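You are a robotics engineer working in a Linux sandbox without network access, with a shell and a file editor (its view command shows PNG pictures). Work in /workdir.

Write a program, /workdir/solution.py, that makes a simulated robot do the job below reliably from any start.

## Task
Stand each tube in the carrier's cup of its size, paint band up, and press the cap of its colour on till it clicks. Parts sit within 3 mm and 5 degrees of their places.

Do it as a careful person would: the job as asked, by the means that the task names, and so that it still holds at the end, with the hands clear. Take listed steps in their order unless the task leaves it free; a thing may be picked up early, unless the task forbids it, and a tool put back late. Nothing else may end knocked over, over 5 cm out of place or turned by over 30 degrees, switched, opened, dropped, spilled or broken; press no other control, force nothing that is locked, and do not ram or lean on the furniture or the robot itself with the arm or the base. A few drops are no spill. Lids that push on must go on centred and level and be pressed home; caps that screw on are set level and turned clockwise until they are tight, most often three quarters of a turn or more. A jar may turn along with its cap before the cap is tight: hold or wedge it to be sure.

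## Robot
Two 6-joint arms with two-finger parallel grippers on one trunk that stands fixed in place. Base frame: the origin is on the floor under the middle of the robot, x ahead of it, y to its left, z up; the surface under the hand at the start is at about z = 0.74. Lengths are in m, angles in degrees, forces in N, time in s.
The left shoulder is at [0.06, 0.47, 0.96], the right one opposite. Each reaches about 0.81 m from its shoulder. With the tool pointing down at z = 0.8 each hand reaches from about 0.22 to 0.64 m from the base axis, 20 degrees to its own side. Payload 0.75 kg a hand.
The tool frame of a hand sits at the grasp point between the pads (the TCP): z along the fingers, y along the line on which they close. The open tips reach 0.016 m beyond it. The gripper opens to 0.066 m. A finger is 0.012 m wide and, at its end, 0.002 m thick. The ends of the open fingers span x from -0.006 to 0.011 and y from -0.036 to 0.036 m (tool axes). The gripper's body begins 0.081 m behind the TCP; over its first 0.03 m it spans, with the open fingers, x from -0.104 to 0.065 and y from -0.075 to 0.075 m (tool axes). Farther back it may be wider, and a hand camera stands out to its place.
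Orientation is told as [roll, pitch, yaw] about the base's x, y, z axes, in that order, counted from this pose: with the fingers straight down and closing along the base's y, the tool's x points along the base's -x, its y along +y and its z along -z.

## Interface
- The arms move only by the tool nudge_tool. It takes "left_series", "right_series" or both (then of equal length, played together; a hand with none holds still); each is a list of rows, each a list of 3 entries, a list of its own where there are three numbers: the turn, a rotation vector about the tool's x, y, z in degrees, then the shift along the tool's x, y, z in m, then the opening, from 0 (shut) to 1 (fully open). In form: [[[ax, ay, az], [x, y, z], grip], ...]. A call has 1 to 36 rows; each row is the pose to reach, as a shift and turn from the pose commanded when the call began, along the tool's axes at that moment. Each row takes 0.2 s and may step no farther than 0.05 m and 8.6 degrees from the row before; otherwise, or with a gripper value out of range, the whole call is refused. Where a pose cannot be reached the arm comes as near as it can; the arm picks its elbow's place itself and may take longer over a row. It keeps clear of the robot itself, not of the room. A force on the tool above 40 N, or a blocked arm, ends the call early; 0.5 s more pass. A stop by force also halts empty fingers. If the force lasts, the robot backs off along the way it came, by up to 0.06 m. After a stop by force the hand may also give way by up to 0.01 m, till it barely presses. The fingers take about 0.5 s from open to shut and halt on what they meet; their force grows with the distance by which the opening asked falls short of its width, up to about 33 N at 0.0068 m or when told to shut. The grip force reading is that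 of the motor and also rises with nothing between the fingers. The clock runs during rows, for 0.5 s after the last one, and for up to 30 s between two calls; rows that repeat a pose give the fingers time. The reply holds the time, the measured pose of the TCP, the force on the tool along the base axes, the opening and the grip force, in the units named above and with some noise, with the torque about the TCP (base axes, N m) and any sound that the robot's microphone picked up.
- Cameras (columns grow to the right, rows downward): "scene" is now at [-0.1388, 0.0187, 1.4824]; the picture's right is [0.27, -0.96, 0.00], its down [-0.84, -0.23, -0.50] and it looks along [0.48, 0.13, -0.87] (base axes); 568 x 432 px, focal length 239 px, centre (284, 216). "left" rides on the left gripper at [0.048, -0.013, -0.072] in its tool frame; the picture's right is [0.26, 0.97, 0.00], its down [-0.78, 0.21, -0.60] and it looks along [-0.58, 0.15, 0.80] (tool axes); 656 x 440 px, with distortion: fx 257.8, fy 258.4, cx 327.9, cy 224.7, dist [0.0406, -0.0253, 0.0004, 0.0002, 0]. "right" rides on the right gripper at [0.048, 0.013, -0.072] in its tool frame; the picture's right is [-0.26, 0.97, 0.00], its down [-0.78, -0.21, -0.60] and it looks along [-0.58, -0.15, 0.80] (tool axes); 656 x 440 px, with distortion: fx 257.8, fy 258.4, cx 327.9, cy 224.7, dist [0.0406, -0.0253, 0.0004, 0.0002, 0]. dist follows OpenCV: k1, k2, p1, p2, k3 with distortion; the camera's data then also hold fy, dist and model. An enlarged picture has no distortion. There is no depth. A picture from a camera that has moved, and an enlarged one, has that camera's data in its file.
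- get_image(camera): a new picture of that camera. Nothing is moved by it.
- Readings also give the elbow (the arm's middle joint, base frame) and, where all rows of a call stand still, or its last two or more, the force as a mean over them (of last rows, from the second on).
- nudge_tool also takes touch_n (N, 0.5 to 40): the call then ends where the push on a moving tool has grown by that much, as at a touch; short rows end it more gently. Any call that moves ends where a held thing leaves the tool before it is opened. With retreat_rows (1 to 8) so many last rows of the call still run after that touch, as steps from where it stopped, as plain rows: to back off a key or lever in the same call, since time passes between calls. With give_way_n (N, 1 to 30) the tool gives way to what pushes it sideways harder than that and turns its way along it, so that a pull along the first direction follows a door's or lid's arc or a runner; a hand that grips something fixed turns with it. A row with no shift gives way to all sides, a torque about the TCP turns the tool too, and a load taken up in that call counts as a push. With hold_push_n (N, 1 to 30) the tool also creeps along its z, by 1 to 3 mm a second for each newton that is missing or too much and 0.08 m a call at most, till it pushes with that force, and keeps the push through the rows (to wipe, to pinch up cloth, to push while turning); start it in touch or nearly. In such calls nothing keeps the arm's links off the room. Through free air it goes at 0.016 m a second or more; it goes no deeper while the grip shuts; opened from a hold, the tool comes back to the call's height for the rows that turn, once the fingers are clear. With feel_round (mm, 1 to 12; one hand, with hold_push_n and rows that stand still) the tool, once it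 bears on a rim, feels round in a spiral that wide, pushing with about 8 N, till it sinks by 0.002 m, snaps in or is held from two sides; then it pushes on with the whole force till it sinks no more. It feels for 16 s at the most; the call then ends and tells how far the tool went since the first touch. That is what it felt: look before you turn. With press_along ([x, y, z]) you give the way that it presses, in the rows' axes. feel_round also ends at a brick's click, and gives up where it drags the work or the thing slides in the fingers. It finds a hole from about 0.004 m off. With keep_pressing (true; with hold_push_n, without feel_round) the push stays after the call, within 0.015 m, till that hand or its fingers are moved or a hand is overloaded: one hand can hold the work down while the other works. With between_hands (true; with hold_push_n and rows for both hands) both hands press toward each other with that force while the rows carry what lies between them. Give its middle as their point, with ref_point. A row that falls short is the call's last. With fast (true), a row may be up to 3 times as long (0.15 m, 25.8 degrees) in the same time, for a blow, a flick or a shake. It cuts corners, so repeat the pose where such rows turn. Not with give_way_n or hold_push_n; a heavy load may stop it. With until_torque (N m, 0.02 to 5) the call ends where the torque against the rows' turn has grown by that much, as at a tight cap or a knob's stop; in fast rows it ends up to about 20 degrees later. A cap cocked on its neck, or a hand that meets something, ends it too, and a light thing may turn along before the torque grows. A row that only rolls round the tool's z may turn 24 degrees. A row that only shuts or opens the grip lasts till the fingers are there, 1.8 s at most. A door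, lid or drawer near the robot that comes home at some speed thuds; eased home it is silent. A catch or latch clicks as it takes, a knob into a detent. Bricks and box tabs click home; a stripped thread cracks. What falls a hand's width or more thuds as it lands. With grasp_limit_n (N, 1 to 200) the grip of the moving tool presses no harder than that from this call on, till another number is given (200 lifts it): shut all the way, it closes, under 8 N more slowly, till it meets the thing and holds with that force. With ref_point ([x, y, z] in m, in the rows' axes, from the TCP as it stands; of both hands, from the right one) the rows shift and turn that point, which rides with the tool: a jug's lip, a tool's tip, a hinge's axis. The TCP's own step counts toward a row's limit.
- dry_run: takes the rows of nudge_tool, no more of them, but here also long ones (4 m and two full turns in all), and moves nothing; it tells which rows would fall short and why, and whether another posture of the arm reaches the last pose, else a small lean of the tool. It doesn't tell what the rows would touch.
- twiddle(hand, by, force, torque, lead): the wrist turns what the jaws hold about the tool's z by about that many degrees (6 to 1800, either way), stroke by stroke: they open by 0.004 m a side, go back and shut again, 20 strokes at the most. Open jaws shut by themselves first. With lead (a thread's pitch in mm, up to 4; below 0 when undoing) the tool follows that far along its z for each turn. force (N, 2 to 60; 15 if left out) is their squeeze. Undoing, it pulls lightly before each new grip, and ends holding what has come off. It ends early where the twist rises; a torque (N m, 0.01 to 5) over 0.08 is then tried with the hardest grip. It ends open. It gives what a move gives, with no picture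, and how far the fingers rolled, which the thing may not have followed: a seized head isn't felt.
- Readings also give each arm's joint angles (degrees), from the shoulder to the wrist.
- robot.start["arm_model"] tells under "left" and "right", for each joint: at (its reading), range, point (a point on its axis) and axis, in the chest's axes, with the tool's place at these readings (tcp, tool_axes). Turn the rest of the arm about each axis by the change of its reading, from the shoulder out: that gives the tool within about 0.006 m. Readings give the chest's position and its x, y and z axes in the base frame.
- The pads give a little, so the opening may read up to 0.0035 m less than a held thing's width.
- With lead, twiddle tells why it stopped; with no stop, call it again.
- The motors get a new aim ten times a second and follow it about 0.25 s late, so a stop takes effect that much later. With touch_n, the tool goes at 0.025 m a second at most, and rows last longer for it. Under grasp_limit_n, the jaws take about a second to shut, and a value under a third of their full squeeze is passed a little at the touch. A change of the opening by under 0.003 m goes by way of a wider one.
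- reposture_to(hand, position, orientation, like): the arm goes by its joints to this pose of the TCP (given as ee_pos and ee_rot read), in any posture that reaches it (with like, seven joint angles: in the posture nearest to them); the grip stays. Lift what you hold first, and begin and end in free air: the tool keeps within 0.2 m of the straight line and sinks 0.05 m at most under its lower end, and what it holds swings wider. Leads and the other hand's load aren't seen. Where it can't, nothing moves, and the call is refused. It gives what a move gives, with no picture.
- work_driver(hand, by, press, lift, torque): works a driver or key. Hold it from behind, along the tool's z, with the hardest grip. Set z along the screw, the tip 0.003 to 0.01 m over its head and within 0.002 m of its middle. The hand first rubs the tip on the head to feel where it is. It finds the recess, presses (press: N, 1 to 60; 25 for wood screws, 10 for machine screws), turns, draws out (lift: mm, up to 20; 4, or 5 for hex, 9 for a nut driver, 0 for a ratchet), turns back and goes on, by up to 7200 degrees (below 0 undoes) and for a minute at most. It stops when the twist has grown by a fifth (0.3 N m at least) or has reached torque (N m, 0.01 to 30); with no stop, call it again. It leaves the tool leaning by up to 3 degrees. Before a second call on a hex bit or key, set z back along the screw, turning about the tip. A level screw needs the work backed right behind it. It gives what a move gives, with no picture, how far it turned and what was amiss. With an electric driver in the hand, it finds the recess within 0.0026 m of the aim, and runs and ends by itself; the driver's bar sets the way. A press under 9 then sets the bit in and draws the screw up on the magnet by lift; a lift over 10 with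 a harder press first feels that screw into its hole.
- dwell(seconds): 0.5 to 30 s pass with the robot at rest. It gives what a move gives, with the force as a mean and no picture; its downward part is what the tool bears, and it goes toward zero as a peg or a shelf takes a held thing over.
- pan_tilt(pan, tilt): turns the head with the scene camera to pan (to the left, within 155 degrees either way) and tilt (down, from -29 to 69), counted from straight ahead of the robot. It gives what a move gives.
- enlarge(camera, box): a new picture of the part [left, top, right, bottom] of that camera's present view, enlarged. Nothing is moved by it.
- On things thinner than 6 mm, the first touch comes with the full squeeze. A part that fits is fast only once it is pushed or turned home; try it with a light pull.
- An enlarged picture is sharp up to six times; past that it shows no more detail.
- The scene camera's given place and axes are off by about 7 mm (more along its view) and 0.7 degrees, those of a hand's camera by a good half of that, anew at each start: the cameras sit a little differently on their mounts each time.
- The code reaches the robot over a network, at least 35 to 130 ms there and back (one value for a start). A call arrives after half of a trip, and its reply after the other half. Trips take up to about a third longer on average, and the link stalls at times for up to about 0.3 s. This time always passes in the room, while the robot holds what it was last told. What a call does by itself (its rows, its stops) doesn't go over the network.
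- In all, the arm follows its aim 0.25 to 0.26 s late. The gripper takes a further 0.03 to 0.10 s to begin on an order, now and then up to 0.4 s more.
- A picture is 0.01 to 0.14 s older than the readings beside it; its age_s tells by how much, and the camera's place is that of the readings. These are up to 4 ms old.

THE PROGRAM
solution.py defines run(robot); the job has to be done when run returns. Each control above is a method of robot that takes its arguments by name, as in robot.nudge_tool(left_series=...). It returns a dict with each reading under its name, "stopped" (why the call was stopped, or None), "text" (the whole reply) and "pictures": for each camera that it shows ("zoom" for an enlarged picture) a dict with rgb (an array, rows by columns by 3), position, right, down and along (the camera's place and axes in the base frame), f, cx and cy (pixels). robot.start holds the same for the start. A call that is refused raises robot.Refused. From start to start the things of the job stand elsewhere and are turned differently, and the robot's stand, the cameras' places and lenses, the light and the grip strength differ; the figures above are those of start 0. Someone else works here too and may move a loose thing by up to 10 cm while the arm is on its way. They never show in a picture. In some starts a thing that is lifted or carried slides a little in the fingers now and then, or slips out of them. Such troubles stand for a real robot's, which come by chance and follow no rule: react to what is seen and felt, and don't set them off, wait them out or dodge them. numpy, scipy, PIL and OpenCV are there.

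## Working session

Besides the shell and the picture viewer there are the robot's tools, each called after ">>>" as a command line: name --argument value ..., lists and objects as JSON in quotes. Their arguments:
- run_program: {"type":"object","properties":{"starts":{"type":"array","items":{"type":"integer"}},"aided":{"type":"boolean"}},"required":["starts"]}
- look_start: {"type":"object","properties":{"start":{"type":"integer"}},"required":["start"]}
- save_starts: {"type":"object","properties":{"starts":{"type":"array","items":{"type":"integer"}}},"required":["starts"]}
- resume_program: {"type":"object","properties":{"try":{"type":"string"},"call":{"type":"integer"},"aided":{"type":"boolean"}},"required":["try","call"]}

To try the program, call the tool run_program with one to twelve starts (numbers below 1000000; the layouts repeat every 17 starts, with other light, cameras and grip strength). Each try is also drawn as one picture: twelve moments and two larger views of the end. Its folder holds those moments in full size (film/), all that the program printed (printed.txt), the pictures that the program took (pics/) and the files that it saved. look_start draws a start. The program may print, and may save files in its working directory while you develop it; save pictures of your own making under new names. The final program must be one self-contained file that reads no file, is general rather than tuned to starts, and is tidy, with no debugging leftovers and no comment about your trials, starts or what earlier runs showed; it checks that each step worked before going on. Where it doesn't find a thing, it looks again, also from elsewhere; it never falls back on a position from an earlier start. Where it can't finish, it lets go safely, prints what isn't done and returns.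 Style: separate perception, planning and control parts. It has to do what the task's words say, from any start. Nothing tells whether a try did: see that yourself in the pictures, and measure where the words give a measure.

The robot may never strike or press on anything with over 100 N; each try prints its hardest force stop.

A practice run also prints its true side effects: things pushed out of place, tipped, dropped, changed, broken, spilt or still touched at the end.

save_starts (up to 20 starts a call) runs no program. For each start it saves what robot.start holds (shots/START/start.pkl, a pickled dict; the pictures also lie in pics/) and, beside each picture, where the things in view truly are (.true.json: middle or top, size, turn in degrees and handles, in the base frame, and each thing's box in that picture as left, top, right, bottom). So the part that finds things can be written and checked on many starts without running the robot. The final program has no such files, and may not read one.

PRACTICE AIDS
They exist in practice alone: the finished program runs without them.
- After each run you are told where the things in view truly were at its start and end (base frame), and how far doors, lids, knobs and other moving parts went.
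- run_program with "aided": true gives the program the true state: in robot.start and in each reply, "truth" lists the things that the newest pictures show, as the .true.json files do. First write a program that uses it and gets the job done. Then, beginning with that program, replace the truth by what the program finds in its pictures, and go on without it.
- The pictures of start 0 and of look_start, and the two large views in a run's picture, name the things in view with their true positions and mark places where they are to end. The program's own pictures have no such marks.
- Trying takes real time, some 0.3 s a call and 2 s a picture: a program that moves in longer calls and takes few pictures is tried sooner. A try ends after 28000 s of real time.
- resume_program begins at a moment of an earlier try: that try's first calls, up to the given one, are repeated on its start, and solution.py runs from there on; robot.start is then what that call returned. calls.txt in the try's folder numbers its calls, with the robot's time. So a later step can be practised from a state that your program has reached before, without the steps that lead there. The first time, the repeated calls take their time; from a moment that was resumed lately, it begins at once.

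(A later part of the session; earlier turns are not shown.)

```bash
cd /workdir/dev; cat src/e_plan.py src/f_control.py
```

```text
# --------------------------------------------------------------------------
# Planning
# --------------------------------------------------------------------------

Stance = namedtuple("Stance", "cost side grip q")
NO_STANCE = Stance(np.inf, None, None, None)


def cheapest(options):
    return min(options, key=lambda option: option.cost, default=NO_STANCE)


def possible(stance, deed):
    if stance.cost == np.inf:
        raise Setback("there is no way to " + deed)
    return stance


def dearer(stance, extra):
    return stance._replace(cost=stance.cost + extra)


def grip_pose(slant, height, depth):
    """A part's pose in the tool frame.

    The fingers are slanted from its axis, meet it so high above its middle,
    and hold it so far beyond the tool's centre point.
    """
    axes = tool_axes(0, slant).T
    return pose_of((PAD_X, 0, depth) - height * axes[:, 2], axes)


def rests_upright(part, grip):
    """Whether the hand would clear the table with the part standing on it."""
    return isinstance(part, Cap) and -grip[2, 2] > np.cos(62 * DEG)


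def opening_for(part):
    return min(2 * part.radius + 0.02, FULL_OPENING)


class Planner:
    """Chooses grips, postures and paths; postures are true joint angles."""

    LIFT = 0.06
    EASY, DETOUR = 8, 5
    LEAST_GAP = 0.004
    TRAVEL_GAP = 0.03
    ROOM = np.array([[0.0, -0.75, TABLE], [0.83, 0.75, 1.4]])

    def __init__(self, belief, carrier):
        self.belief, self.chains, self.carrier = belief, belief.chains, carrier
        self.unlucky = {side: np.zeros((0, 6)) for side in SIDES}
        self.pedestals = [np.r_[chain.shoulder[:2], TABLE + 0.05, UP, 0.05, 0.09]
                          for chain in self.chains.values()]

    # Single postures

    def obstacles(self, layout, without=()):
        kept = {part: pose for part, pose in layout.items()
                if part not in without and self.belief.parent.get(part) not in SIDES}
        return solids(kept, self.belief.fixtures + self.pedestals)

    def margin(self, side, q):
        return self.chains[side].margin(q - self.belief.errors[side][0])

    def strain(self, side, q):
        """How awkward a posture is: near a stop, straight, or like one that failed."""
        margin, wrist, elbow = self.margin(side, q) / DEG, abs(q[4]) / DEG, q[2] / DEG
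        if margin < 2 or wrist < 10 or elbow < 22:
            return np.inf
        return (max(0, 12 - margin) ** 2 / 50 + max(0, 28 - wrist) ** 2 / 120
                + max(0, 70 - elbow) ** 2 / 700 + 0.25 * abs(q[3]) + 0.05 * abs(q[5])
                + np.sum(np.exp(-(length(self.unlucky[side] - q) / (25 * DEG)) ** 2)))

    def avoid(self, side):
        self.unlucky[side] = np.vstack([self.unlucky[side], self.belief.true_joints(side)])

    def follow(self, side, q, tool):
        """The posture for a tool pose near a given one, if there is such."""
        near = [posture + np.round((q - posture) / (2 * np.pi)) * 2 * np.pi
                for posture in self.chains[side].postures(tool)]
        best = min(near, key=lambda posture: length(posture - q), default=None)
        if best is None or self.margin(side, best) < 0 or np.max(np.abs(best - q)) > 45 * DEG:
            return None
        return best

    def gap(self, side, q, opening, obstacles):
        fingers, body = self.chains[side].balls(q, opening)
        above_table = min(np.min(body[:, 2] - body[:, 3]),
                          np.min(fingers[:, 2] - fingers[:, 3]) + 0.02) - TABLE
        return min(obstacles.gap(np.vstack([fingers, body])), above_table)

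    def stance(self, side, part, grip, pose, obstacles, way_out=UP):
        """The best posture that has the part at a pose and can draw back."""
        tool, options = pose @ inverse(grip), []
        for q in self.chains[side].postures(tool):
            cost = self.strain(side, q)
            back = self.follow(side, q, shifted(tool, self.LIFT * way_out)) if cost < np.inf else None
            if back is None:
                continue
            gap = min(self.gap(side, posture, opening_for(part), obstacles)
                      for posture in (q, (q + back) / 2, back))
            if gap > self.LEAST_GAP:
                cost += 0.3 * min(self.strain(side, back), 5) + 4 * max(0, 1 - gap / 0.025) ** 2
                options.append(Stance(cost, side, grip, q))
        return cheapest(options)

    def best_stance(self, side, part, grip, pose, obstacles):
        """The best stance among the ways round the part's axis."""
        if abs(pose[2, 2]) > 0.7:
            spins = [(0, angle) for angle in np.arange(0, 360, 10) * DEG]
        else:
            down = np.arctan2(-pose[2, 1], -pose[2, 0])
            spins = [(abs(roll) / 10, down + roll * DEG) for roll in (0, -10, 10, -20, 20)]
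        return cheapest(dearer(self.stance(side, part, grip, spun(pose, angle), obstacles), extra)
                        for extra, angle in spins)

    # Moving a part

    def grips(self, part, pose=pose_of(UP), height=0.017):
        """The grips worth trying for a part that lies at a pose, with their costs."""
        if isinstance(part, Tube):
            depth = max(0.002, TABLE + 0.02 - pose[2, 3])
            return [(abs(slant - 72) / 15, grip_pose(slant * DEG, height, depth))
                    for slant in (58, 65, 72, 80, 90)]
        lean = lean_of(pose) / DEG
        slants = ((0, 15, 30, 40, 48, 55) if lean < 45 else
                  (45, 55, 70, 90) if lean < 135 else (125, 135, 145))
        return [(abs(slant - 30) / 30, grip_pose(slant * DEG, 0.002 * np.sign(90 - slant), 0.009))
                for slant in slants]

    def placing(self, side, part, grip, layout):
        without = (part, part.mate) if isinstance(part, Cap) else (part,)
        return self.best_stance(side, part, grip, part.home(layout), self.obstacles(layout, without))

    def best_placing(self, part, layout, sides=SIDES, **grip_options):
        return cheapest(dearer(self.placing(side, part, grip, layout), extra) for side in sides
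                        for extra, grip in self.grips(part, **grip_options))

    def pushing(self, cap, layout):
        """A stance with the shut fingertips just over a cap that sits on its tube."""
        options = []
        for side, slant in itertools.product(SIDES, np.array([0, 15, 30, 45, 60]) * DEG):
            grip = grip_pose(slant, cap.half + 0.003 + 0.0085 * np.sin(slant), 0.016)
            options.append(dearer(self.placing(side, cap, grip, layout), 3 * slant))
        return cheapest(options)

    def picking(self, part, layout, onward, **grip_options):
        """The best stance for picking a part, given what each grip costs later on."""
        obstacles, options = self.obstacles(layout, (part,)), []
        for side in SIDES:
            for extra, grip in self.grips(part, layout[part], **grip_options):
                stance = self.best_stance(side, part, grip, layout[part], obstacles)
                if stance.cost < np.inf:
                    options.append(dearer(stance, extra + onward(side, grip).cost))
        return cheapest(options)

    def direct_picking(self, part, layout):
        return self.picking(part, layout, lambda side, grip: self.placing(side, part, grip, layout))

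    def best_picking(self, part, layout):
        direct = self.direct_picking(part, layout)
        if direct.cost < self.EASY:
            return direct
        return cheapest([direct, self.picking(part, layout, self.passing_on(part, layout),
                                              height=-0.014)])

    def passing_on(self, part, layout):
        """A function from a hand and its grip to the stance that passes the part on.

        A tube goes to the other hand, which grips it higher up.  Otherwise
        the part goes to a place on the table where it can be gripped anew.
        """
        obstacles = self.obstacles(layout, (part,))

        @functools.lru_cache(None)
        def rests(upright):
            return [(self.direct_picking(part, {**layout, part: rest}).cost, rest)
                    for rest in self.rests(part, obstacles, upright)]

        def onward(side, grip):
            height = inverse(grip)[2, 3] + 0.04
            if isinstance(part, Tube) and height < part.half - 0.012:
                taking = self.best_placing(part, layout, [OTHER[side]], height=height)
                if taking.cost < np.inf:
                    return dearer(taking, self.DETOUR)
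            return cheapest(
                dearer(self.best_stance(side, part, grip, rest, obstacles), self.DETOUR + cost)
                for cost, rest in rests(rests_upright(part, grip)) if cost < np.inf)

        return onward

    def rests(self, part, obstacles, upright):
        """Poses in which a part can rest at the roomiest places of the table."""
        spots = [np.array([x, y, TABLE]) for x in np.arange(0.28, 0.61, 0.08)
                 for y in np.arange(-0.32, 0.33, 0.08)]
        rooms = [obstacles.gap(np.r_[spot, part.half][None]) for spot in spots]
        ranks = np.argsort([0.3 * abs(spot[1]) - min(room, 0.1) for spot, room in zip(spots, rooms)])
        spots = [spots[i] for i in ranks if rooms[i] > 0.045]
        if upright:
            return [pose_of(spot + part.half * UP) for spot in spots[:6]]
        height = max(part.radius, 0.017) if isinstance(part, Tube) else part.radius
        return [lying(spot + height * UP, heading) for spot in spots[:3]
                for heading in np.arange(0, 360, 45) * DEG]

    def resting(self, side, part):
        """A stance that puts a held part down anywhere on the table."""
        obstacles, grip = self.obstacles(self.belief.layout()), self.belief.local[part]
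        return cheapest(self.best_stance(side, part, grip, rest, obstacles)
                        for rest in self.rests(part, obstacles, rests_upright(part, grip)))

    def order(self, caps):
        """The order in which finished tubes are least in the way of the rest."""
        layout, row = self.belief.layout(), list(self.carrier.cups)

        def neighbours(cap, others):
            return frozenset(other for other in others
                             if abs(row.index(other.colour) - row.index(cap.colour)) == 1)

        @functools.lru_cache(None)
        def cost_of(cap, done):
            later = dict(layout)
            for finished in done | {cap}:
                for part in (finished.mate, finished):
                    later[part] = part.home(later)
            return sum(min(self.best_placing(part, later).cost, 100) for part in (cap.mate, cap))

        return min(itertools.permutations(caps), key=lambda order: sum(
            cost_of(cap, neighbours(cap, order[:i])) for i, cap in enumerate(order)))

    def meeting(self, tube, giver, grip):
        """Stances for the giving and the taking hand, with the tube upright."""
        obstacles, options = self.obstacles(self.belief.layout()), []
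        for x, turn, spread in itertools.product((0.36, 0.44), (-20, 0, 20), (50, 65, 80)):
            stances = []
            for side, hold in ((giver, self.belief.local[tube]), (OTHER[giver], grip)):
                heading = rotation(0, 0, (turn - self.chains[side].sign * spread) * DEG)
                fingers = inverse(hold)[:3, 2]
                pose = spun(pose_of((x, 0, 1.0), heading), -np.arctan2(fingers[1], fingers[0]))
                way_out = -pose[:3, :3] @ fingers
                stances.append(self.stance(side, tube, hold, pose, obstacles, way_out))
            options.append((sum(stance.cost for stance in stances) + (80 - spread) / 30, stances))
        cost, stances = min(options, key=lambda option: option[0])
        if cost == np.inf:
            raise Setback("the hands can't meet to pass the %s" % tube.name)
        return stances

    # Looking and travelling

    def viewpoint(self, side, target, bearing, rise, distance, roll):
        """The postures that show a target in the free part of the hand's picture."""
        sight = tool_axes(bearing, np.pi / 2 - rise)[:, 2]
        axes = rotation(*sight * roll) @ tool_axes(bearing, np.pi / 2 - rise - 16 * DEG)
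        eye = target - distance * sight
        tool = pose_of(eye - axes @ self.chains[side].camera[:3, 3], axes)
        return eye, [q for q in self.chains[side].postures(tool) if self.strain(side, q) < np.inf]

    def bearing(self, side, target):
        return np.arctan2(*(target - self.chains[side].shoulder)[1::-1])

    def calibration_postures(self, side, target):
        """A few very different postures from which the hand sees the target."""
        obstacles, postures = self.obstacles(self.belief.layout()), []
        for turn, rise, roll in ((0, 70, 0), (0, 65, 70), (35, 35, 0), (-35, 35, 0), (0, 65, -70)):
            for distance in (0.27, 0.31, 0.36, 0.42):
                _, options = self.viewpoint(side, target, self.bearing(side, target) + turn * DEG,
                                            rise * DEG, distance, roll * DEG)
                options = [q for q in options if self.gap(side, q, FULL_OPENING, obstacles) > 0.055]
                if options:
                    postures.append(min(options, key=lambda q: self.strain(side, q)))
                    break
        return postures

    def overlooking(self, side, target):
        """A posture from which the hand looks steeply down on the target, if any."""
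        obstacles = self.obstacles(self.belief.layout())
        for rise, distance, turn in itertools.product((70, 55, 42), (0.32, 0.38, 0.45), (0, 30, -30)):
            _, options = self.viewpoint(side, target, self.bearing(side, target) + turn * DEG,
                                        rise * DEG, distance, 0)
            for q in sorted(options, key=lambda q: self.strain(side, q)):
                high = self.chains[side].pose(q)[2, 3] > TABLE + 0.19
                if high and self.gap(side, q, FULL_OPENING, obstacles) > 0.055:
                    return q
        return None

    def waiting(self, part, stance):
        """A posture above a stance, with the part clear of any tube that stands."""
        tool, home = self.chains[stance.side].pose(stance.q), part.home(self.belief.layout())
        tops = [pose[2, 3] + other.half for other, pose in self.belief.layout().items()
                if self.belief.parent[other] in self.belief.parts]
        least = part.depth + 0.035
        highest = max([top + 0.015 - (home[2, 3] - part.half) for top in tops] + [least])
        posture = stance.q
        for rise in np.linspace(0, highest, 7):
            above = self.follow(stance.side, posture, shifted(tool, rise * UP))
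            if above is None or np.max(np.abs(above - posture)) > 25 * DEG:
                if rise <= least:
                    raise Setback("the %s arm can't wait above the %s" % (stance.side, part.mate.name))
                break
            posture = above
        return posture

    def watching(self, side, points, worker):
        """A posture that shows the points from across the working hand's way."""
        other, target = OTHER[side], points.mean(axis=0)
        obstacles = self.obstacles(self.belief.layout())
        standing = self.obstacles(self.belief.layout(), (self.carrier,))
        at_work = np.vstack(self.chains[other].balls(worker, FULL_OPENING))
        swept = np.vstack([at_work, at_work + (0, 0, 0.04, 0), self.belief.arm_balls(other)])
        across = self.chains[other].pose(worker)[:3, 1]
        options = []
        for turn, rise, distance, roll in itertools.product(
                np.arange(-90, 91, 15), (25, 38, 50), (0.24, 0.3, 0.38, 0.46), (0, -50, 50)):
            bearing = self.bearing(side, target) + turn * DEG
            eye, postures = self.viewpoint(side, target, bearing, rise * DEG, distance, roll * DEG)
            if postures:
                blocked = balls_hide(at_work, eye, points) | standing.hide(eye, points, 0.004)
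                cost = (10 * blocked.mean() + 6 * distance + abs(rise - 35) / 30
                        + 2 * (1 - abs(across[:2] @ (np.cos(bearing), np.sin(bearing)))))
                options += [Stance(cost + 0.5 * self.strain(side, q), side, None, q) for q in postures]
        for option in sorted(options, key=lambda option: option.cost):
            balls = np.vstack(self.chains[side].balls(option.q, FULL_OPENING))
            if min(self.gap(side, option.q, FULL_OPENING, obstacles), ball_gap(balls, swept)) > 0.04:
                return option.q
        return None

    def parked(self, side):
        chain = self.chains[side]
        place = chain.shoulder + (0.24, 0.08 * chain.sign, 0.06)
        return chain.postures(pose_of(place, tool_axes(self.bearing(side, place), 0)))[0]

    def travel_gap(self, side):
        """A function that tells how much room a posture leaves the arm and its load."""
        belief, chain = self.belief, self.chains[side]
        obstacles, other = self.obstacles(belief.layout()), belief.arm_balls(OTHER[side])
        held, foreign = belief.held_by(side), belief.held_by(OTHER[side])
        load = carry_balls(belief.local[held], held.balls()) if held else np.zeros((0, 4))
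        if foreign:
            other = np.vstack([other, carry_balls(belief.pose(foreign), foreign.balls())])

        def gap(q):
            tool = chain.pose(q)
            balls = np.vstack(chain.balls(q, belief.openings[side]) + (carry_balls(tool, load),))
            walls = min(np.min(tool[:3, 3] - self.ROOM[0]), np.min(self.ROOM[1] - tool[:3, 3]))
            return min(obstacles.gap(balls), ball_gap(balls, other), walls,
                       np.min(balls[:, 2] - balls[:, 3]) - TABLE)

        return gap

    def route(self, side, goal):
        """Postures to pass through, in straight lines of the joints, to the goal."""
        chain, start, gap = self.chains[side], self.belief.true_joints(side), self.travel_gap(side)
        ends = [(chain.pose(q)[:3, 3], gap(q) - 0.003) for q in (start, goal)]

        def needed(q):
            place = chain.pose(q)[:3, 3]
            return min([self.TRAVEL_GAP] + [room + 0.1 * length(place - end) for end, room in ends])

        def clear(path):
            for a, b in zip(path, path[1:]):
                count = int(np.max(np.abs(b - a)) / (3 * DEG)) + 2
                if any(gap(q) < needed(q) for q in np.linspace(a, b, count)):
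                    return False
            return True

        def raised(q, rise):
            above = self.follow(side, q, shifted(chain.pose(q), rise * UP)) if rise else None
            return [] if above is None else [above]

        rises = sorted(itertools.product((0, 0.05, 0.1, 0.15), repeat=2), key=sum)
        random = np.random.default_rng(0)
        for attempt in range(20 * len(rises)):
            first, last = rises[attempt % len(rises)]
            detour = []
            if attempt >= len(rises):
                middle = (start + goal) / 2 + random.normal(size=6) * (0.25, 0.2, 0.25, 0.4, 0.4, 0.4)
                detour = [np.clip(middle - (0, 0.35, 0, 0, 0, 0), chain.low + 0.1, chain.high - 0.1)]
            path = [start] + raised(start, first) + detour + raised(goal, last) + [goal]
            if clear(path):
                return path[1:]
        raise Setback("there is no free way for the %s arm" % side)


# --------------------------------------------------------------------------
# Control
# --------------------------------------------------------------------------

class Rig:
    """The link to the robot; it passes readings on to the arms and counts clicks."""

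    def __init__(self, robot, belief):
        self.robot, self.at_rest, self.clicks = robot, True, 0
        self.arms = {side: Arm(self, belief, side) for side in SIDES}
        self.read(robot.start)

    def read(self, reply):
        for arm in self.arms.values():
            arm.read(reply)

    def call(self, name, **arguments):
        try:
            reply = getattr(self.robot, name)(**arguments)
        except self.robot.Refused as refusal:
            raise Setback("%s was refused: %s" % (name, refusal)) from refusal
        self.clicks += any(word in str(reply.get("heard")) for word in ("snap", "click"))
        return reply

    def move(self, name, **arguments):
        reply = self.call(name, **arguments)
        self.at_rest = False
        self.read(reply)
        return reply

    def come_to_rest(self):
        if not self.at_rest:
            self.move("dwell", seconds=0.8)
            self.at_rest = True

    def picture(self, camera, box=None):
        if box is None:
            return self.call("get_image", camera=camera)["pictures"][camera]
        return self.call("enlarge", camera=camera, box=box)["pictures"]["zoom"]


class Arm:
    """Drives one arm.  A joint sags under gravity and sticks within a band
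    of its aim, so the aim is set that far ahead; what is left over is learnt
    from step to step, for each way that the joint turns.
    """

    SAG = np.array([0, 0.166, 0.16, 0.48, 0.48, 0]) * DEG
    STICK = np.array([0.28, 0.10, 0.22, 0.12, 0.12, 0.2]) * DEG
    STICK_PER_TORQUE = np.array([0, 0.083, 0.035, 0, 0, 0]) * DEG
    NEGLIGIBLE = np.array([0.06, 0.08, 0.1, 0.2, 0.15, 0.3]) * DEG
    RUN_UP = np.array([0.8, 1.0, 1.2, 1.2, 1.2, 1.2]) * DEG
    LONGEST_STRIDE = 24 * DEG

    def __init__(self, rig, belief, side):
        self.rig, self.belief, self.side = rig, belief, side
        self.chain = belief.chains[side]
        self.q, self.aim, self.width = None, None, FULL_OPENING
        self.trims, self.opening, self.stopped = np.zeros((2, 6)), 1.0, False

    def read(self, reply):
        """The joint angles, refined by the finer reading of the tool's pose."""
        q = np.delete(reply[self.side + "_joint angles"], 2) * DEG
        tool = self.chain.pose(q)
        weights = np.array([10, 10, 10, 1, 1, 1.0])
        rows = weights[:, None] * (adjoint(inverse(tool)) @ self.chain.jacobian(q))
        miss = weights * to_twist(inverse(tool) @ read_pose(reply, self.side))
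        self.q = q + np.linalg.solve(rows.T @ rows + np.eye(6), rows.T @ miss)
        self.width = reply[self.side + "_gripper_width"]
        self.belief.take_reading(self.side, self.q, self.width)

    def send(self, aim):
        """Aim the joints; close to the other hand, only the tool can be aimed."""
        aim = np.clip(aim, self.chain.low + 0.2 * DEG, self.chain.high - 0.2 * DEG)
        tool = self.chain.pose(aim)
        angles = Rotation.from_matrix(tool[:3, :3] @ FINGERS_DOWN).as_euler("xyz", degrees=True)
        try:
            reply = self.rig.move("reposture_to", hand=self.side, position=tool[:3, 3].tolist(),
                                  orientation=angles.tolist(),
                                  like=np.insert(aim / DEG, 2, 0.0).tolist())
        except Setback:
            start = self.resting_aim() if self.aim is None else self.aim
            count = min(int(np.max(np.abs(aim - start)) / (1.5 * DEG)) + 2, 36)
            back = inverse(self.chain.pose(start))
            reply = self.nudge([to_twist(back @ self.chain.pose(q))
                                for q in np.linspace(start, aim, count + 1)[1:]])
        self.aim = aim
        self.check(reply)

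    def nudge(self, twists, **options):
        series = [[(twist[3:] / DEG).tolist(), twist[:3].tolist(), self.opening] for twist in twists]
        return self.rig.move("nudge_tool", **{self.side + "_series": series}, **options)

    def check(self, reply):
        self.stopped = bool(reply["stopped"])
        if self.stopped:
            self.aim = None
            raise Setback("the %s arm was stopped: %s" % (self.side, reply["stopped"]))

    def play(self, q):
        """The middle and the half width of the band in which the joints stick."""
        torques = self.belief.torques(self.side, q)
        return -self.SAG * torques, self.STICK + self.STICK_PER_TORQUE * np.abs(torques)

    def step(self, posture, settle=False):
        """One move toward a true posture; joints that are there are left in their band."""
        goal = posture - self.belief.joint_error(self.side, posture)
        change = goal - self.q
        way = (change > 0).astype(int), np.arange(6)
        sag, band = self.play(goal)
        urge = np.minimum(np.abs(change) / self.NEGLIGIBLE, 1)
        self.send(goal + sag + urge * band * np.sign(change)
                  + urge * self.trims[way] + (1 - urge) * self.trims.mean(axis=0))
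        if settle:
            self.rig.come_to_rest()
        if length(change) > 15 * DEG:
            self.trims *= 0.5
        else:
            telling = settle | (np.abs(change) > self.RUN_UP / 2)
            self.trims[way] += 0.6 * telling * (goal - self.q)
            self.trims = np.clip(self.trims, -0.8 * DEG, 0.8 * DEG)

    def run_up(self, start, posture):
        """Come to a posture with all joints well under way, so that they stick alike each time."""
        change = posture - start
        self.step(posture - np.copysign(np.maximum(np.abs(change), self.RUN_UP), change))
        self.step(posture, settle=True)

    def go_on(self, change):
        """Go on the way of the run-up, with the aim just as far ahead."""
        self.send(self.aim + change)

    def travel(self, path):
        start = self.belief.true_joints(self.side)
        for goal in path:
            count = int(np.max(np.abs(goal - start)) / self.LONGEST_STRIDE) + 1
            for posture in np.linspace(start, goal, count + 1)[1:]:
                self.step(posture)
            start = goal

    def resting_aim(self):
        return self.q + self.play(self.q)[0]

    def relax(self):
        """Stop pushing: aim at where the arm is."""
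        self.send(self.resting_aim())

    def set_fingers(self, width):
        self.opening = float(np.clip(width / FULL_OPENING, 0, 1))
        self.check(self.nudge(np.zeros((3, 6))))

    def press_down(self, force):
        down = -UP @ self.belief.pose(self.side)[:3, :3]
        self.nudge(np.zeros((8, 6)), hold_push_n=force, press_along=down.tolist())
        self.aim = None
```

```bash
cd /workdir/dev; cat src/g_skills.py src/h_job.py
```

```text
# --------------------------------------------------------------------------
# Control: moves guided by sight
# --------------------------------------------------------------------------

class Skills:
    """Picking a part, passing it on, fitting it and letting it go."""

    SLIDE = spreads(0.5, 0.05, 0.5, 0.1, 0.8, 0.1)
    GRASP = spreads(1.5, 0.3, 1.5, 0.6, 2, 0.6)
    PLAY = spreads(0.5, 0.5, 0.3, 0.7, 0.7, 0)
    SNUG = spreads(0.2, 0.2, 0.7, 0.5, 0.5, 0)
    RUN_UP = 0.02
    HOVER_GAPS = (0.01, 0.004) + (0.003,) * 7
    ALIGNED = {Tube: 0.0009, Cap: 0.0005}
    TRIES = 4

    def __init__(self, rig, eyes, planner):
        self.rig, self.eyes, self.planner = rig, eyes, planner
        self.arms, self.belief, self.clicked = rig.arms, eyes.belief, set()

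    # Moving

    def travel(self, side, posture):
        self.arms[side].travel(self.planner.route(side, posture))
        self.allow_slide(side, 4)

    def park(self, side):
        posture = self.planner.parked(side)
        if np.max(np.abs(posture - self.belief.true_joints(side))) > 6 * DEG:
            self.travel(side, posture)

    def posture_for(self, side, tool, near):
        posture = self.planner.follow(side, near, tool)
        if posture is None:
            raise Setback("the %s arm can't reach there" % side)
        return posture

    def bring(self, side, tool):
        self.arms[side].step(self.posture_for(side, tool, self.belief.true_joints(side)))

    def shift(self, side, way):
        """Draw the hand along a straight way, as far as the arm reaches."""
        start, count = self.belief.pose(side), int(length(way) / 0.031) + 1
        for share in np.arange(1, count + 1) / count:
            posture = self.planner.follow(side, self.belief.true_joints(side),
                                          shifted(start, share * way))
            if posture is not None:
                self.arms[side].step(posture)

    def posture_with(self, side, part, goal):
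        """The nearest posture that has the held part at a pose."""
        tool = turned_like(goal, self.belief.pose(part)) @ inverse(self.belief.local[part])
        return self.posture_for(side, tool, self.belief.true_joints(side))

    def steer(self, side, part, goal):
        self.arms[side].step(self.posture_with(side, part, goal))

    def allow_slide(self, side, scale=1):
        held = self.belief.held_by(side)
        if held:
            self.belief.doubt(held, scale ** 2 * self.SLIDE)

    def overlook(self, side, target):
        """Take a hand to where it looks down on the target; false if it can't."""
        self.park(OTHER[side])
        posture = self.planner.overlooking(side, target)
        if posture is not None:
            self.travel(side, posture)
        return posture is not None

    def inspect(self, part):
        """Look at a part from close by, with the nearer hand."""
        place = self.belief.pose(part)[:3, 3]
        side = "left" if place[1] > 0 else "right"
        if self.overlook(side, place):
            self.eyes.look(side, self.belief.parts)

    # Gripping

    def holds(self, side, part):
        return -0.005 < self.arms[side].width - 2 * part.radius < 0.002

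    def check_hold(self, side, part):
        if not self.holds(side, part):
            raise Setback("the %s hand doesn't hold the %s" % (side, part.name))

    def approach(self, part, stance, way_out):
        """Come into a stance against the way out, looking as the hand nears."""
        side, hand = stance.side, self.belief.chains[stance.side].pose(stance.q)

        def tool(distance):
            pose = turned_like(self.belief.pose(part), hand @ stance.grip)
            return shifted(pose @ inverse(stance.grip), distance * way_out)

        self.travel(side, self.posture_for(side, tool(Planner.LIFT), stance.q))
        for distance in (0.038, 0.014, 0):
            self.eyes.observe(side, [part])
            self.bring(side, tool(distance))

    def grasp(self, part, stance, way_out):
        """Shut the fingers on a part, which then rides centred between them."""
        side = stance.side
        self.arms[side].set_fingers(opening_for(part))
        self.approach(part, stance, way_out)
        self.arms[side].set_fingers(0)
        self.check_hold(side, part)
        hand = self.belief.pose(side)
        local = inverse(hand) @ self.belief.pose(part)
        local = righted(local, unit(local[:3, 2] * (1, 0, 1)))
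        local[1, 3] = 0
        self.belief.hang(part, side, hand @ local, self.GRASP)

    def look_at_load(self, side, part):
        self.check_hold(side, part)
        self.allow_slide(side, 2)
        self.eyes.observe(side, [part])

    def pick(self, part, stance):
        self.park(OTHER[stance.side])
        self.grasp(part, stance, UP)
        self.shift(stance.side, Planner.LIFT * UP)
        self.look_at_load(stance.side, part)

    def hand_over(self, giver, tube, grip):
        taker = OTHER[giver]
        giving, taking = self.planner.meeting(tube, giver, grip)
        self.park(taker)
        self.travel(giver, giving.q)
        self.look_at_load(giver, tube)
        self.grasp(tube, taking, -self.belief.chains[taker].pose(taking.q)[:3, 2])
        self.arms[giver].set_fingers(opening_for(tube))
        self.shift(giver, -Planner.LIFT * self.belief.pose(giver)[:3, 2])
        self.look_at_load(taker, tube)

    def set_down(self, part, stance):
        side = stance.side
        tool = self.belief.chains[side].pose(stance.q)
        rest = tool @ stance.grip
        self.park(OTHER[side])
        self.travel(side, self.posture_for(side, shifted(tool, Planner.LIFT * UP), stance.q))
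        for height in (0.03, 0.008, 0.001):
            self.look_at_load(side, part)
            self.steer(side, part, shifted(rest, height * UP))
        self.let_go(side, part, None, rest, spreads(3, 3, 2, 0.5, 0.5, 2))

    def let_go(self, side, part, parent, pose, covariance):
        """Open, draw back and see that the part has stayed."""
        self.arms[side].set_fingers(opening_for(part))
        self.belief.hang(part, parent, pose, covariance)
        self.shift(side, Planner.LIFT * UP)
        self.eyes.observe(side, [part], ["scene"], box_around(pose[:3, 3], 0.07))

    def back_off(self, side):
        """After a setback: stop pushing, see what the hand holds and draw it clear."""
        arm, held = self.arms[side], self.belief.held_by(side)
        if arm.stopped:
            arm.relax()
        if held:
            arm.set_fingers(0)
            if not self.holds(side, held):
                self.belief.forget(held)
        if not self.belief.held_by(side) and arm.opening == 0:
            arm.set_fingers(min(arm.width + 0.02, FULL_OPENING))
        if self.planner.travel_gap(side)(self.belief.true_joints(side)) < 0.015:
            hand = self.belief.pose(side)
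            self.shift(side, Planner.LIFT * (-hand[:3, 2] if hand[2, 3] > TABLE + 0.22 else UP))

    # Fitting a tube into its cup or a cap onto its tube

    def over_mouth(self, part, gap):
        """The part's pose with its lower end so far above its mate's mouth."""
        return part.home(self.belief.layout()) @ pose_of((part.depth + gap) * UP)

    def offset(self, part):
        """How far the part's lower end is beside the mouth, and above it."""
        end = carry(inverse(self.over_mouth(part, 0)) @ self.belief.pose(part), -part.half * UP)
        return length(end[:2]), end[2] + part.half

    def mouth(self, part):
        return carry(self.over_mouth(part, 0), -part.half * UP)

    def take_places(self, part, stance):
        """Carry the part high over its home and call the other hand to watch.

        Returns a function that looks at the part and its mate from all sides.
        """
        side, other = stance.side, OTHER[stance.side]
        self.park(other)
        self.travel(side, self.planner.waiting(part, stance))
        around = np.array([part.radius + 0.005, part.radius + 0.005, 0.02])
        post = self.planner.watching(other, box_around(self.mouth(part), around), stance.q)
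        if post is not None:
            self.travel(other, post)
        helpers = ["scene"] if post is None else [other, "scene"]

        def watch(slide=1):
            self.check_hold(side, part)
            self.allow_slide(side, slide)
            focus = box_around(self.mouth(part), np.array([0.04, 0.04, 0.085]))
            self.eyes.observe(side, [part.mate, part], helpers, focus)

        return watch

    def hover(self, side, part, watch):
        """Come down, again and again, until the part hangs true just over the mouth."""
        def aligned(scale):
            beside, above = self.offset(part)
            return beside < scale * self.ALIGNED[type(part)] and above < 0.006

        for attempt, gap in enumerate(self.HOVER_GAPS):
            self.arms[side].run_up(*(self.posture_with(side, part, self.over_mouth(part, height))
                                     for height in (gap + self.RUN_UP, gap)))
            if attempt == 0 or aligned(1 + attempt / 10):
                watch()
                if aligned(1.2 + attempt / 10):
                    return True
        return False

    def sink(self, side, part, gap):
        """Lower the part along its mate's axis, with no correction sideways."""
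        axis = self.belief.pose(part.mate)[:3, 2]
        arm, start, drop = self.arms[side], self.belief.pose(side), self.offset(part)[1] - gap
        origin, count = self.belief.true_joints(side), int(abs(drop) / 0.012) + 1
        before = origin
        for share in np.arange(1, count + 1) / count:
            posture = self.posture_for(side, shifted(start, -share * drop * axis), origin)
            arm.go_on(posture - before)
            before = posture

    def enter(self, side, part, watch):
        """Lower the part into or over its mate; false if it doesn't follow."""
        self.sink(side, part, -0.006)
        watch(slide=3)
        beside, above = self.offset(part)
        if beside > 0.0025 or above > -0.003:
            return False
        self.sink(side, part, 0.002 - part.depth)
        watch(slide=3)
        return self.offset(part)[1] < 0.007 - part.depth

    def mate(self, part, stance):
        side, watch = stance.side, self.take_places(part, stance)
        watch()
        clicks = self.rig.clicks
        for gap in np.arange(self.offset(part)[1] - 0.025, 0.04, -0.025):
            self.steer(side, part, self.over_mouth(part, gap))
        for _ in range(self.TRIES):
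            if self.hover(side, part, watch) and self.enter(side, part, watch):
                return
            if self.rig.clicks > clicks:
                return
            self.shift(side, (0.02 - self.offset(part)[1]) * UP)
            watch(slide=3)
        raise Setback("the %s won't go home" % part.name)

    def stand(self, tube, stance):
        self.mate(tube, stance)
        self.let_go(stance.side, tube, tube.mate, tube.home(self.belief.layout()), self.PLAY)

    def press(self, side, cap, forces, clicks):
        """Press ever harder until a click has been heard since the count given."""
        for force in forces:
            if self.rig.clicks == clicks:
                self.arms[side].press_down(force)
        if self.rig.clicks > clicks:
            self.clicked.add(cap)
        self.arms[side].relax()
        self.belief.doubt(cap.mate, self.PLAY)

    def press_on(self, cap, stance):
        clicks = self.rig.clicks
        self.clicked.discard(cap)
        self.mate(cap, stance)
        self.press(stance.side, cap, (12, 16, 20), clicks)
        self.let_go(stance.side, cap, cap.mate, cap.home(self.belief.layout()), self.SNUG)

    def push_home(self, cap, stance):
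        """Press with the shut fingertips on a cap that sits on its tube."""
        side = stance.side
        self.park(OTHER[side])
        self.arms[side].set_fingers(0)
        self.approach(cap, stance, UP)
        self.press(side, cap, (10, 18, 26, 30), self.rig.clicks)
        self.belief.hang(cap, cap.mate, cap.home(self.belief.layout()), self.SNUG)
        self.shift(side, Planner.LIFT * UP)
        if cap not in self.clicked:
            raise Setback("the %s didn't click" % cap.name)


# --------------------------------------------------------------------------
# The job
# --------------------------------------------------------------------------

class Job:
    """Takes one part after another home, and takes stock after any setback."""

    HEAD_POSES = ((0, 50), (14, 55), (-14, 45))
    LOOKOUTS = ((0.38, 0.12), (0.62, 0.12), (0.62, 0.4), (0.38, 0.4))
    MOST_STEPS, MOST_FAILURES = 80, 9

    def __init__(self, robot):
        self.carrier = Carrier()
        self.tubes = [Tube(colour, self.carrier) for colour in TUBE_RADII]
        self.caps = [Cap(tube) for tube in self.tubes]
        self.parts = [self.carrier, *self.tubes, *self.caps]
        self.belief = Belief({side: Chain(side, robot.start) for side in SIDES}, self.parts)
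        self.rig = Rig(robot, self.belief)
        self.eyes = Eyes(self.rig, self.belief)
        self.planner = Planner(self.belief, self.carrier)
        self.skills = Skills(self.rig, self.eyes, self.planner)
        self.uncalibrated, self.order, self.failures = list(SIDES), (), Counter()

    # Taking stock

    def outlooks(self):
        """Points one camera after another at the table, and yields its name."""
        for side in SIDES:
            self.skills.park(side)
        for pan, tilt in self.HEAD_POSES:
            self.rig.move("pan_tilt", pan=pan, tilt=tilt)
            self.eyes.take("scene")
            yield "scene"
        for side, (x, y) in itertools.product(SIDES, self.LOOKOUTS):
            if self.skills.overlook(side, np.array([x, y * self.belief.chains[side].sign, TABLE])):
                yield side

    def survey(self):
        """See or find each part that isn't in a hand, if need be from elsewhere."""
        belief = self.belief
        lost = [part for part in self.parts if belief.parent.get(part) not in SIDES]

        def located(survey, part):
            hangs_on_lost = part in belief.parent and not belief.knows(part)
            return not hangs_on_lost and (survey.confirm(part) or survey.search(part))

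        for camera in self.outlooks():
            survey = Survey(self.eyes, camera)
            lost = [part for part in lost if not located(survey, part)]
            if not lost:
                break

    def calibrate(self, side):
        """Learn an arm's errors from seeing the parts in several postures."""
        layout, shoulder = self.belief.layout(), self.belief.chains[side].shoulder
        places = sorted((pose[:3, 3] for pose in layout.values()), key=lambda p: length(p - shoulder))
        target = (np.mean(places[:4], axis=0) + layout[self.carrier][:3, 3]) / 2
        self.skills.park(OTHER[side])
        for posture in self.planner.calibration_postures(side, target):
            self.skills.travel(side, posture)
            self.eyes.look(side, self.parts)

    def note_rack(self):
        """The tubes start out on two rails, which stay in the way."""
        for tube in filter(self.belief.knows, self.tubes):
            pose = self.belief.pose(tube)
            across = unit(np.cross(pose[:3, 2], UP))
            for along in (-0.04, 0.04):
                centre = carry(pose, along * UP)
                self.belief.fixtures.append(np.r_[centre[:2], TABLE + 0.018, across, 0.04, 0.009])

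    def take_stock(self):
        for side in SIDES:
            self.skills.back_off(side)
        self.survey()
        if not self.belief.knows(self.carrier):
            raise Setback("the carrier isn't to be found")
        while self.uncalibrated:
            self.calibrate(self.uncalibrated[0])
            self.uncalibrated.pop(0)
        if not self.belief.fixtures:
            self.note_rack()
        self.order = self.planner.order([cap for cap in self.caps if not self.done(cap)])

    # Working

    def seated(self, part):
        return self.belief.knows(part) and self.belief.parent[part] is part.mate

    def done(self, part):
        return self.seated(part) and (isinstance(part, Tube) or part in self.skills.clicked)

    def next_part(self):
        """What is in a hand comes first, then each tube and its cap in turn.

        A part that keeps failing is left for later, and in the end given up.
        """
        for side in SIDES:
            held = self.belief.held_by(side)
            if held and self.failures[held] < 2 * self.MOST_FAILURES:
                return held
        due = [cap if self.done(cap.mate) else cap.mate for cap in self.order]
        due = [part for part in due if not self.done(part) and self.belief.knows(part)
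               and self.failures[part] < self.MOST_FAILURES]
        return min(due, key=lambda part: self.failures[part] // 3, default=None)

    def fetch(self, part):
        stance = self.planner.best_picking(part, self.belief.layout())
        if stance.cost == np.inf:
            self.skills.inspect(part)
            stance = self.planner.best_picking(part, self.belief.layout())
        self.skills.pick(part, possible(stance, "take the %s to its place" % part.name))

    def deliver(self, side, part):
        """Take a held part home, or pass it on if that is the easier way."""
        planner, skills = self.planner, self.skills
        layout, grip = self.belief.layout(), self.belief.local[part]
        direct = planner.placing(side, part, grip, layout)
        detour = planner.passing_on(part, layout)(side, grip) if direct.cost > planner.EASY else direct
        if detour.cost < direct.cost and detour.side != side:
            skills.hand_over(side, part, detour.grip)
        elif detour.cost < direct.cost:
            skills.set_down(part, detour)
        else:
            fit = skills.stand if isinstance(part, Tube) else skills.press_on
            fit(part, possible(direct, "place the %s as it is held" % part.name))

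    def put_away(self, side, part):
        stance = self.planner.resting(side, part)
        self.skills.set_down(part, possible(stance, "put the %s down" % part.name))

    def advance(self, part):
        """Take a part one step nearer to its home."""
        parent = self.belief.parent[part]
        if parent is None:
            self.fetch(part)
        elif parent not in SIDES:
            stance = self.planner.pushing(part, self.belief.layout())
            self.skills.push_home(part, possible(stance, "press on the %s" % part.name))
        elif self.failures[part] < self.MOST_FAILURES and (
                isinstance(part, Tube) or self.done(part.mate)):
            self.deliver(parent, part)
        else:
            self.put_away(parent, part)

    def work(self):
        """Go on until, after a fresh look, nothing is left that can be done."""
        unsure = True
        for _ in range(self.MOST_STEPS):
            part = None
            try:
                if unsure:
                    self.take_stock()
                part = self.next_part()
                if part is None and unsure:
                    return
                unsure = part is None
                if part:
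                    self.advance(part)
            except Setback as setback:
                self.note(part, setback)
                unsure = True
                if self.failures[None] > self.MOST_FAILURES:
                    return

    def note(self, part, setback):
        print("Setback:", setback)
        self.failures[part] += 1
        self.belief.loosen()
        for side in SIDES:
            self.planner.avoid(side)

    def finish(self):
        """Empty and clear the hands, and tell what is left undone."""
        for side in SIDES:
            try:
                self.skills.back_off(side)
                if self.belief.held_by(side):
                    self.put_away(side, self.belief.held_by(side))
                self.skills.park(side)
            except Setback as setback:
                print("The %s hand isn't clear: %s" % (side, setback))
        undone = [part.name for part in self.tubes + self.caps if not self.done(part)]
        print("Not done: " + ", ".join(undone) if undone else "All tubes stand and all caps clicked.")


def run(robot):
    job = Job(robot)
    job.work()
    job.finish()
```

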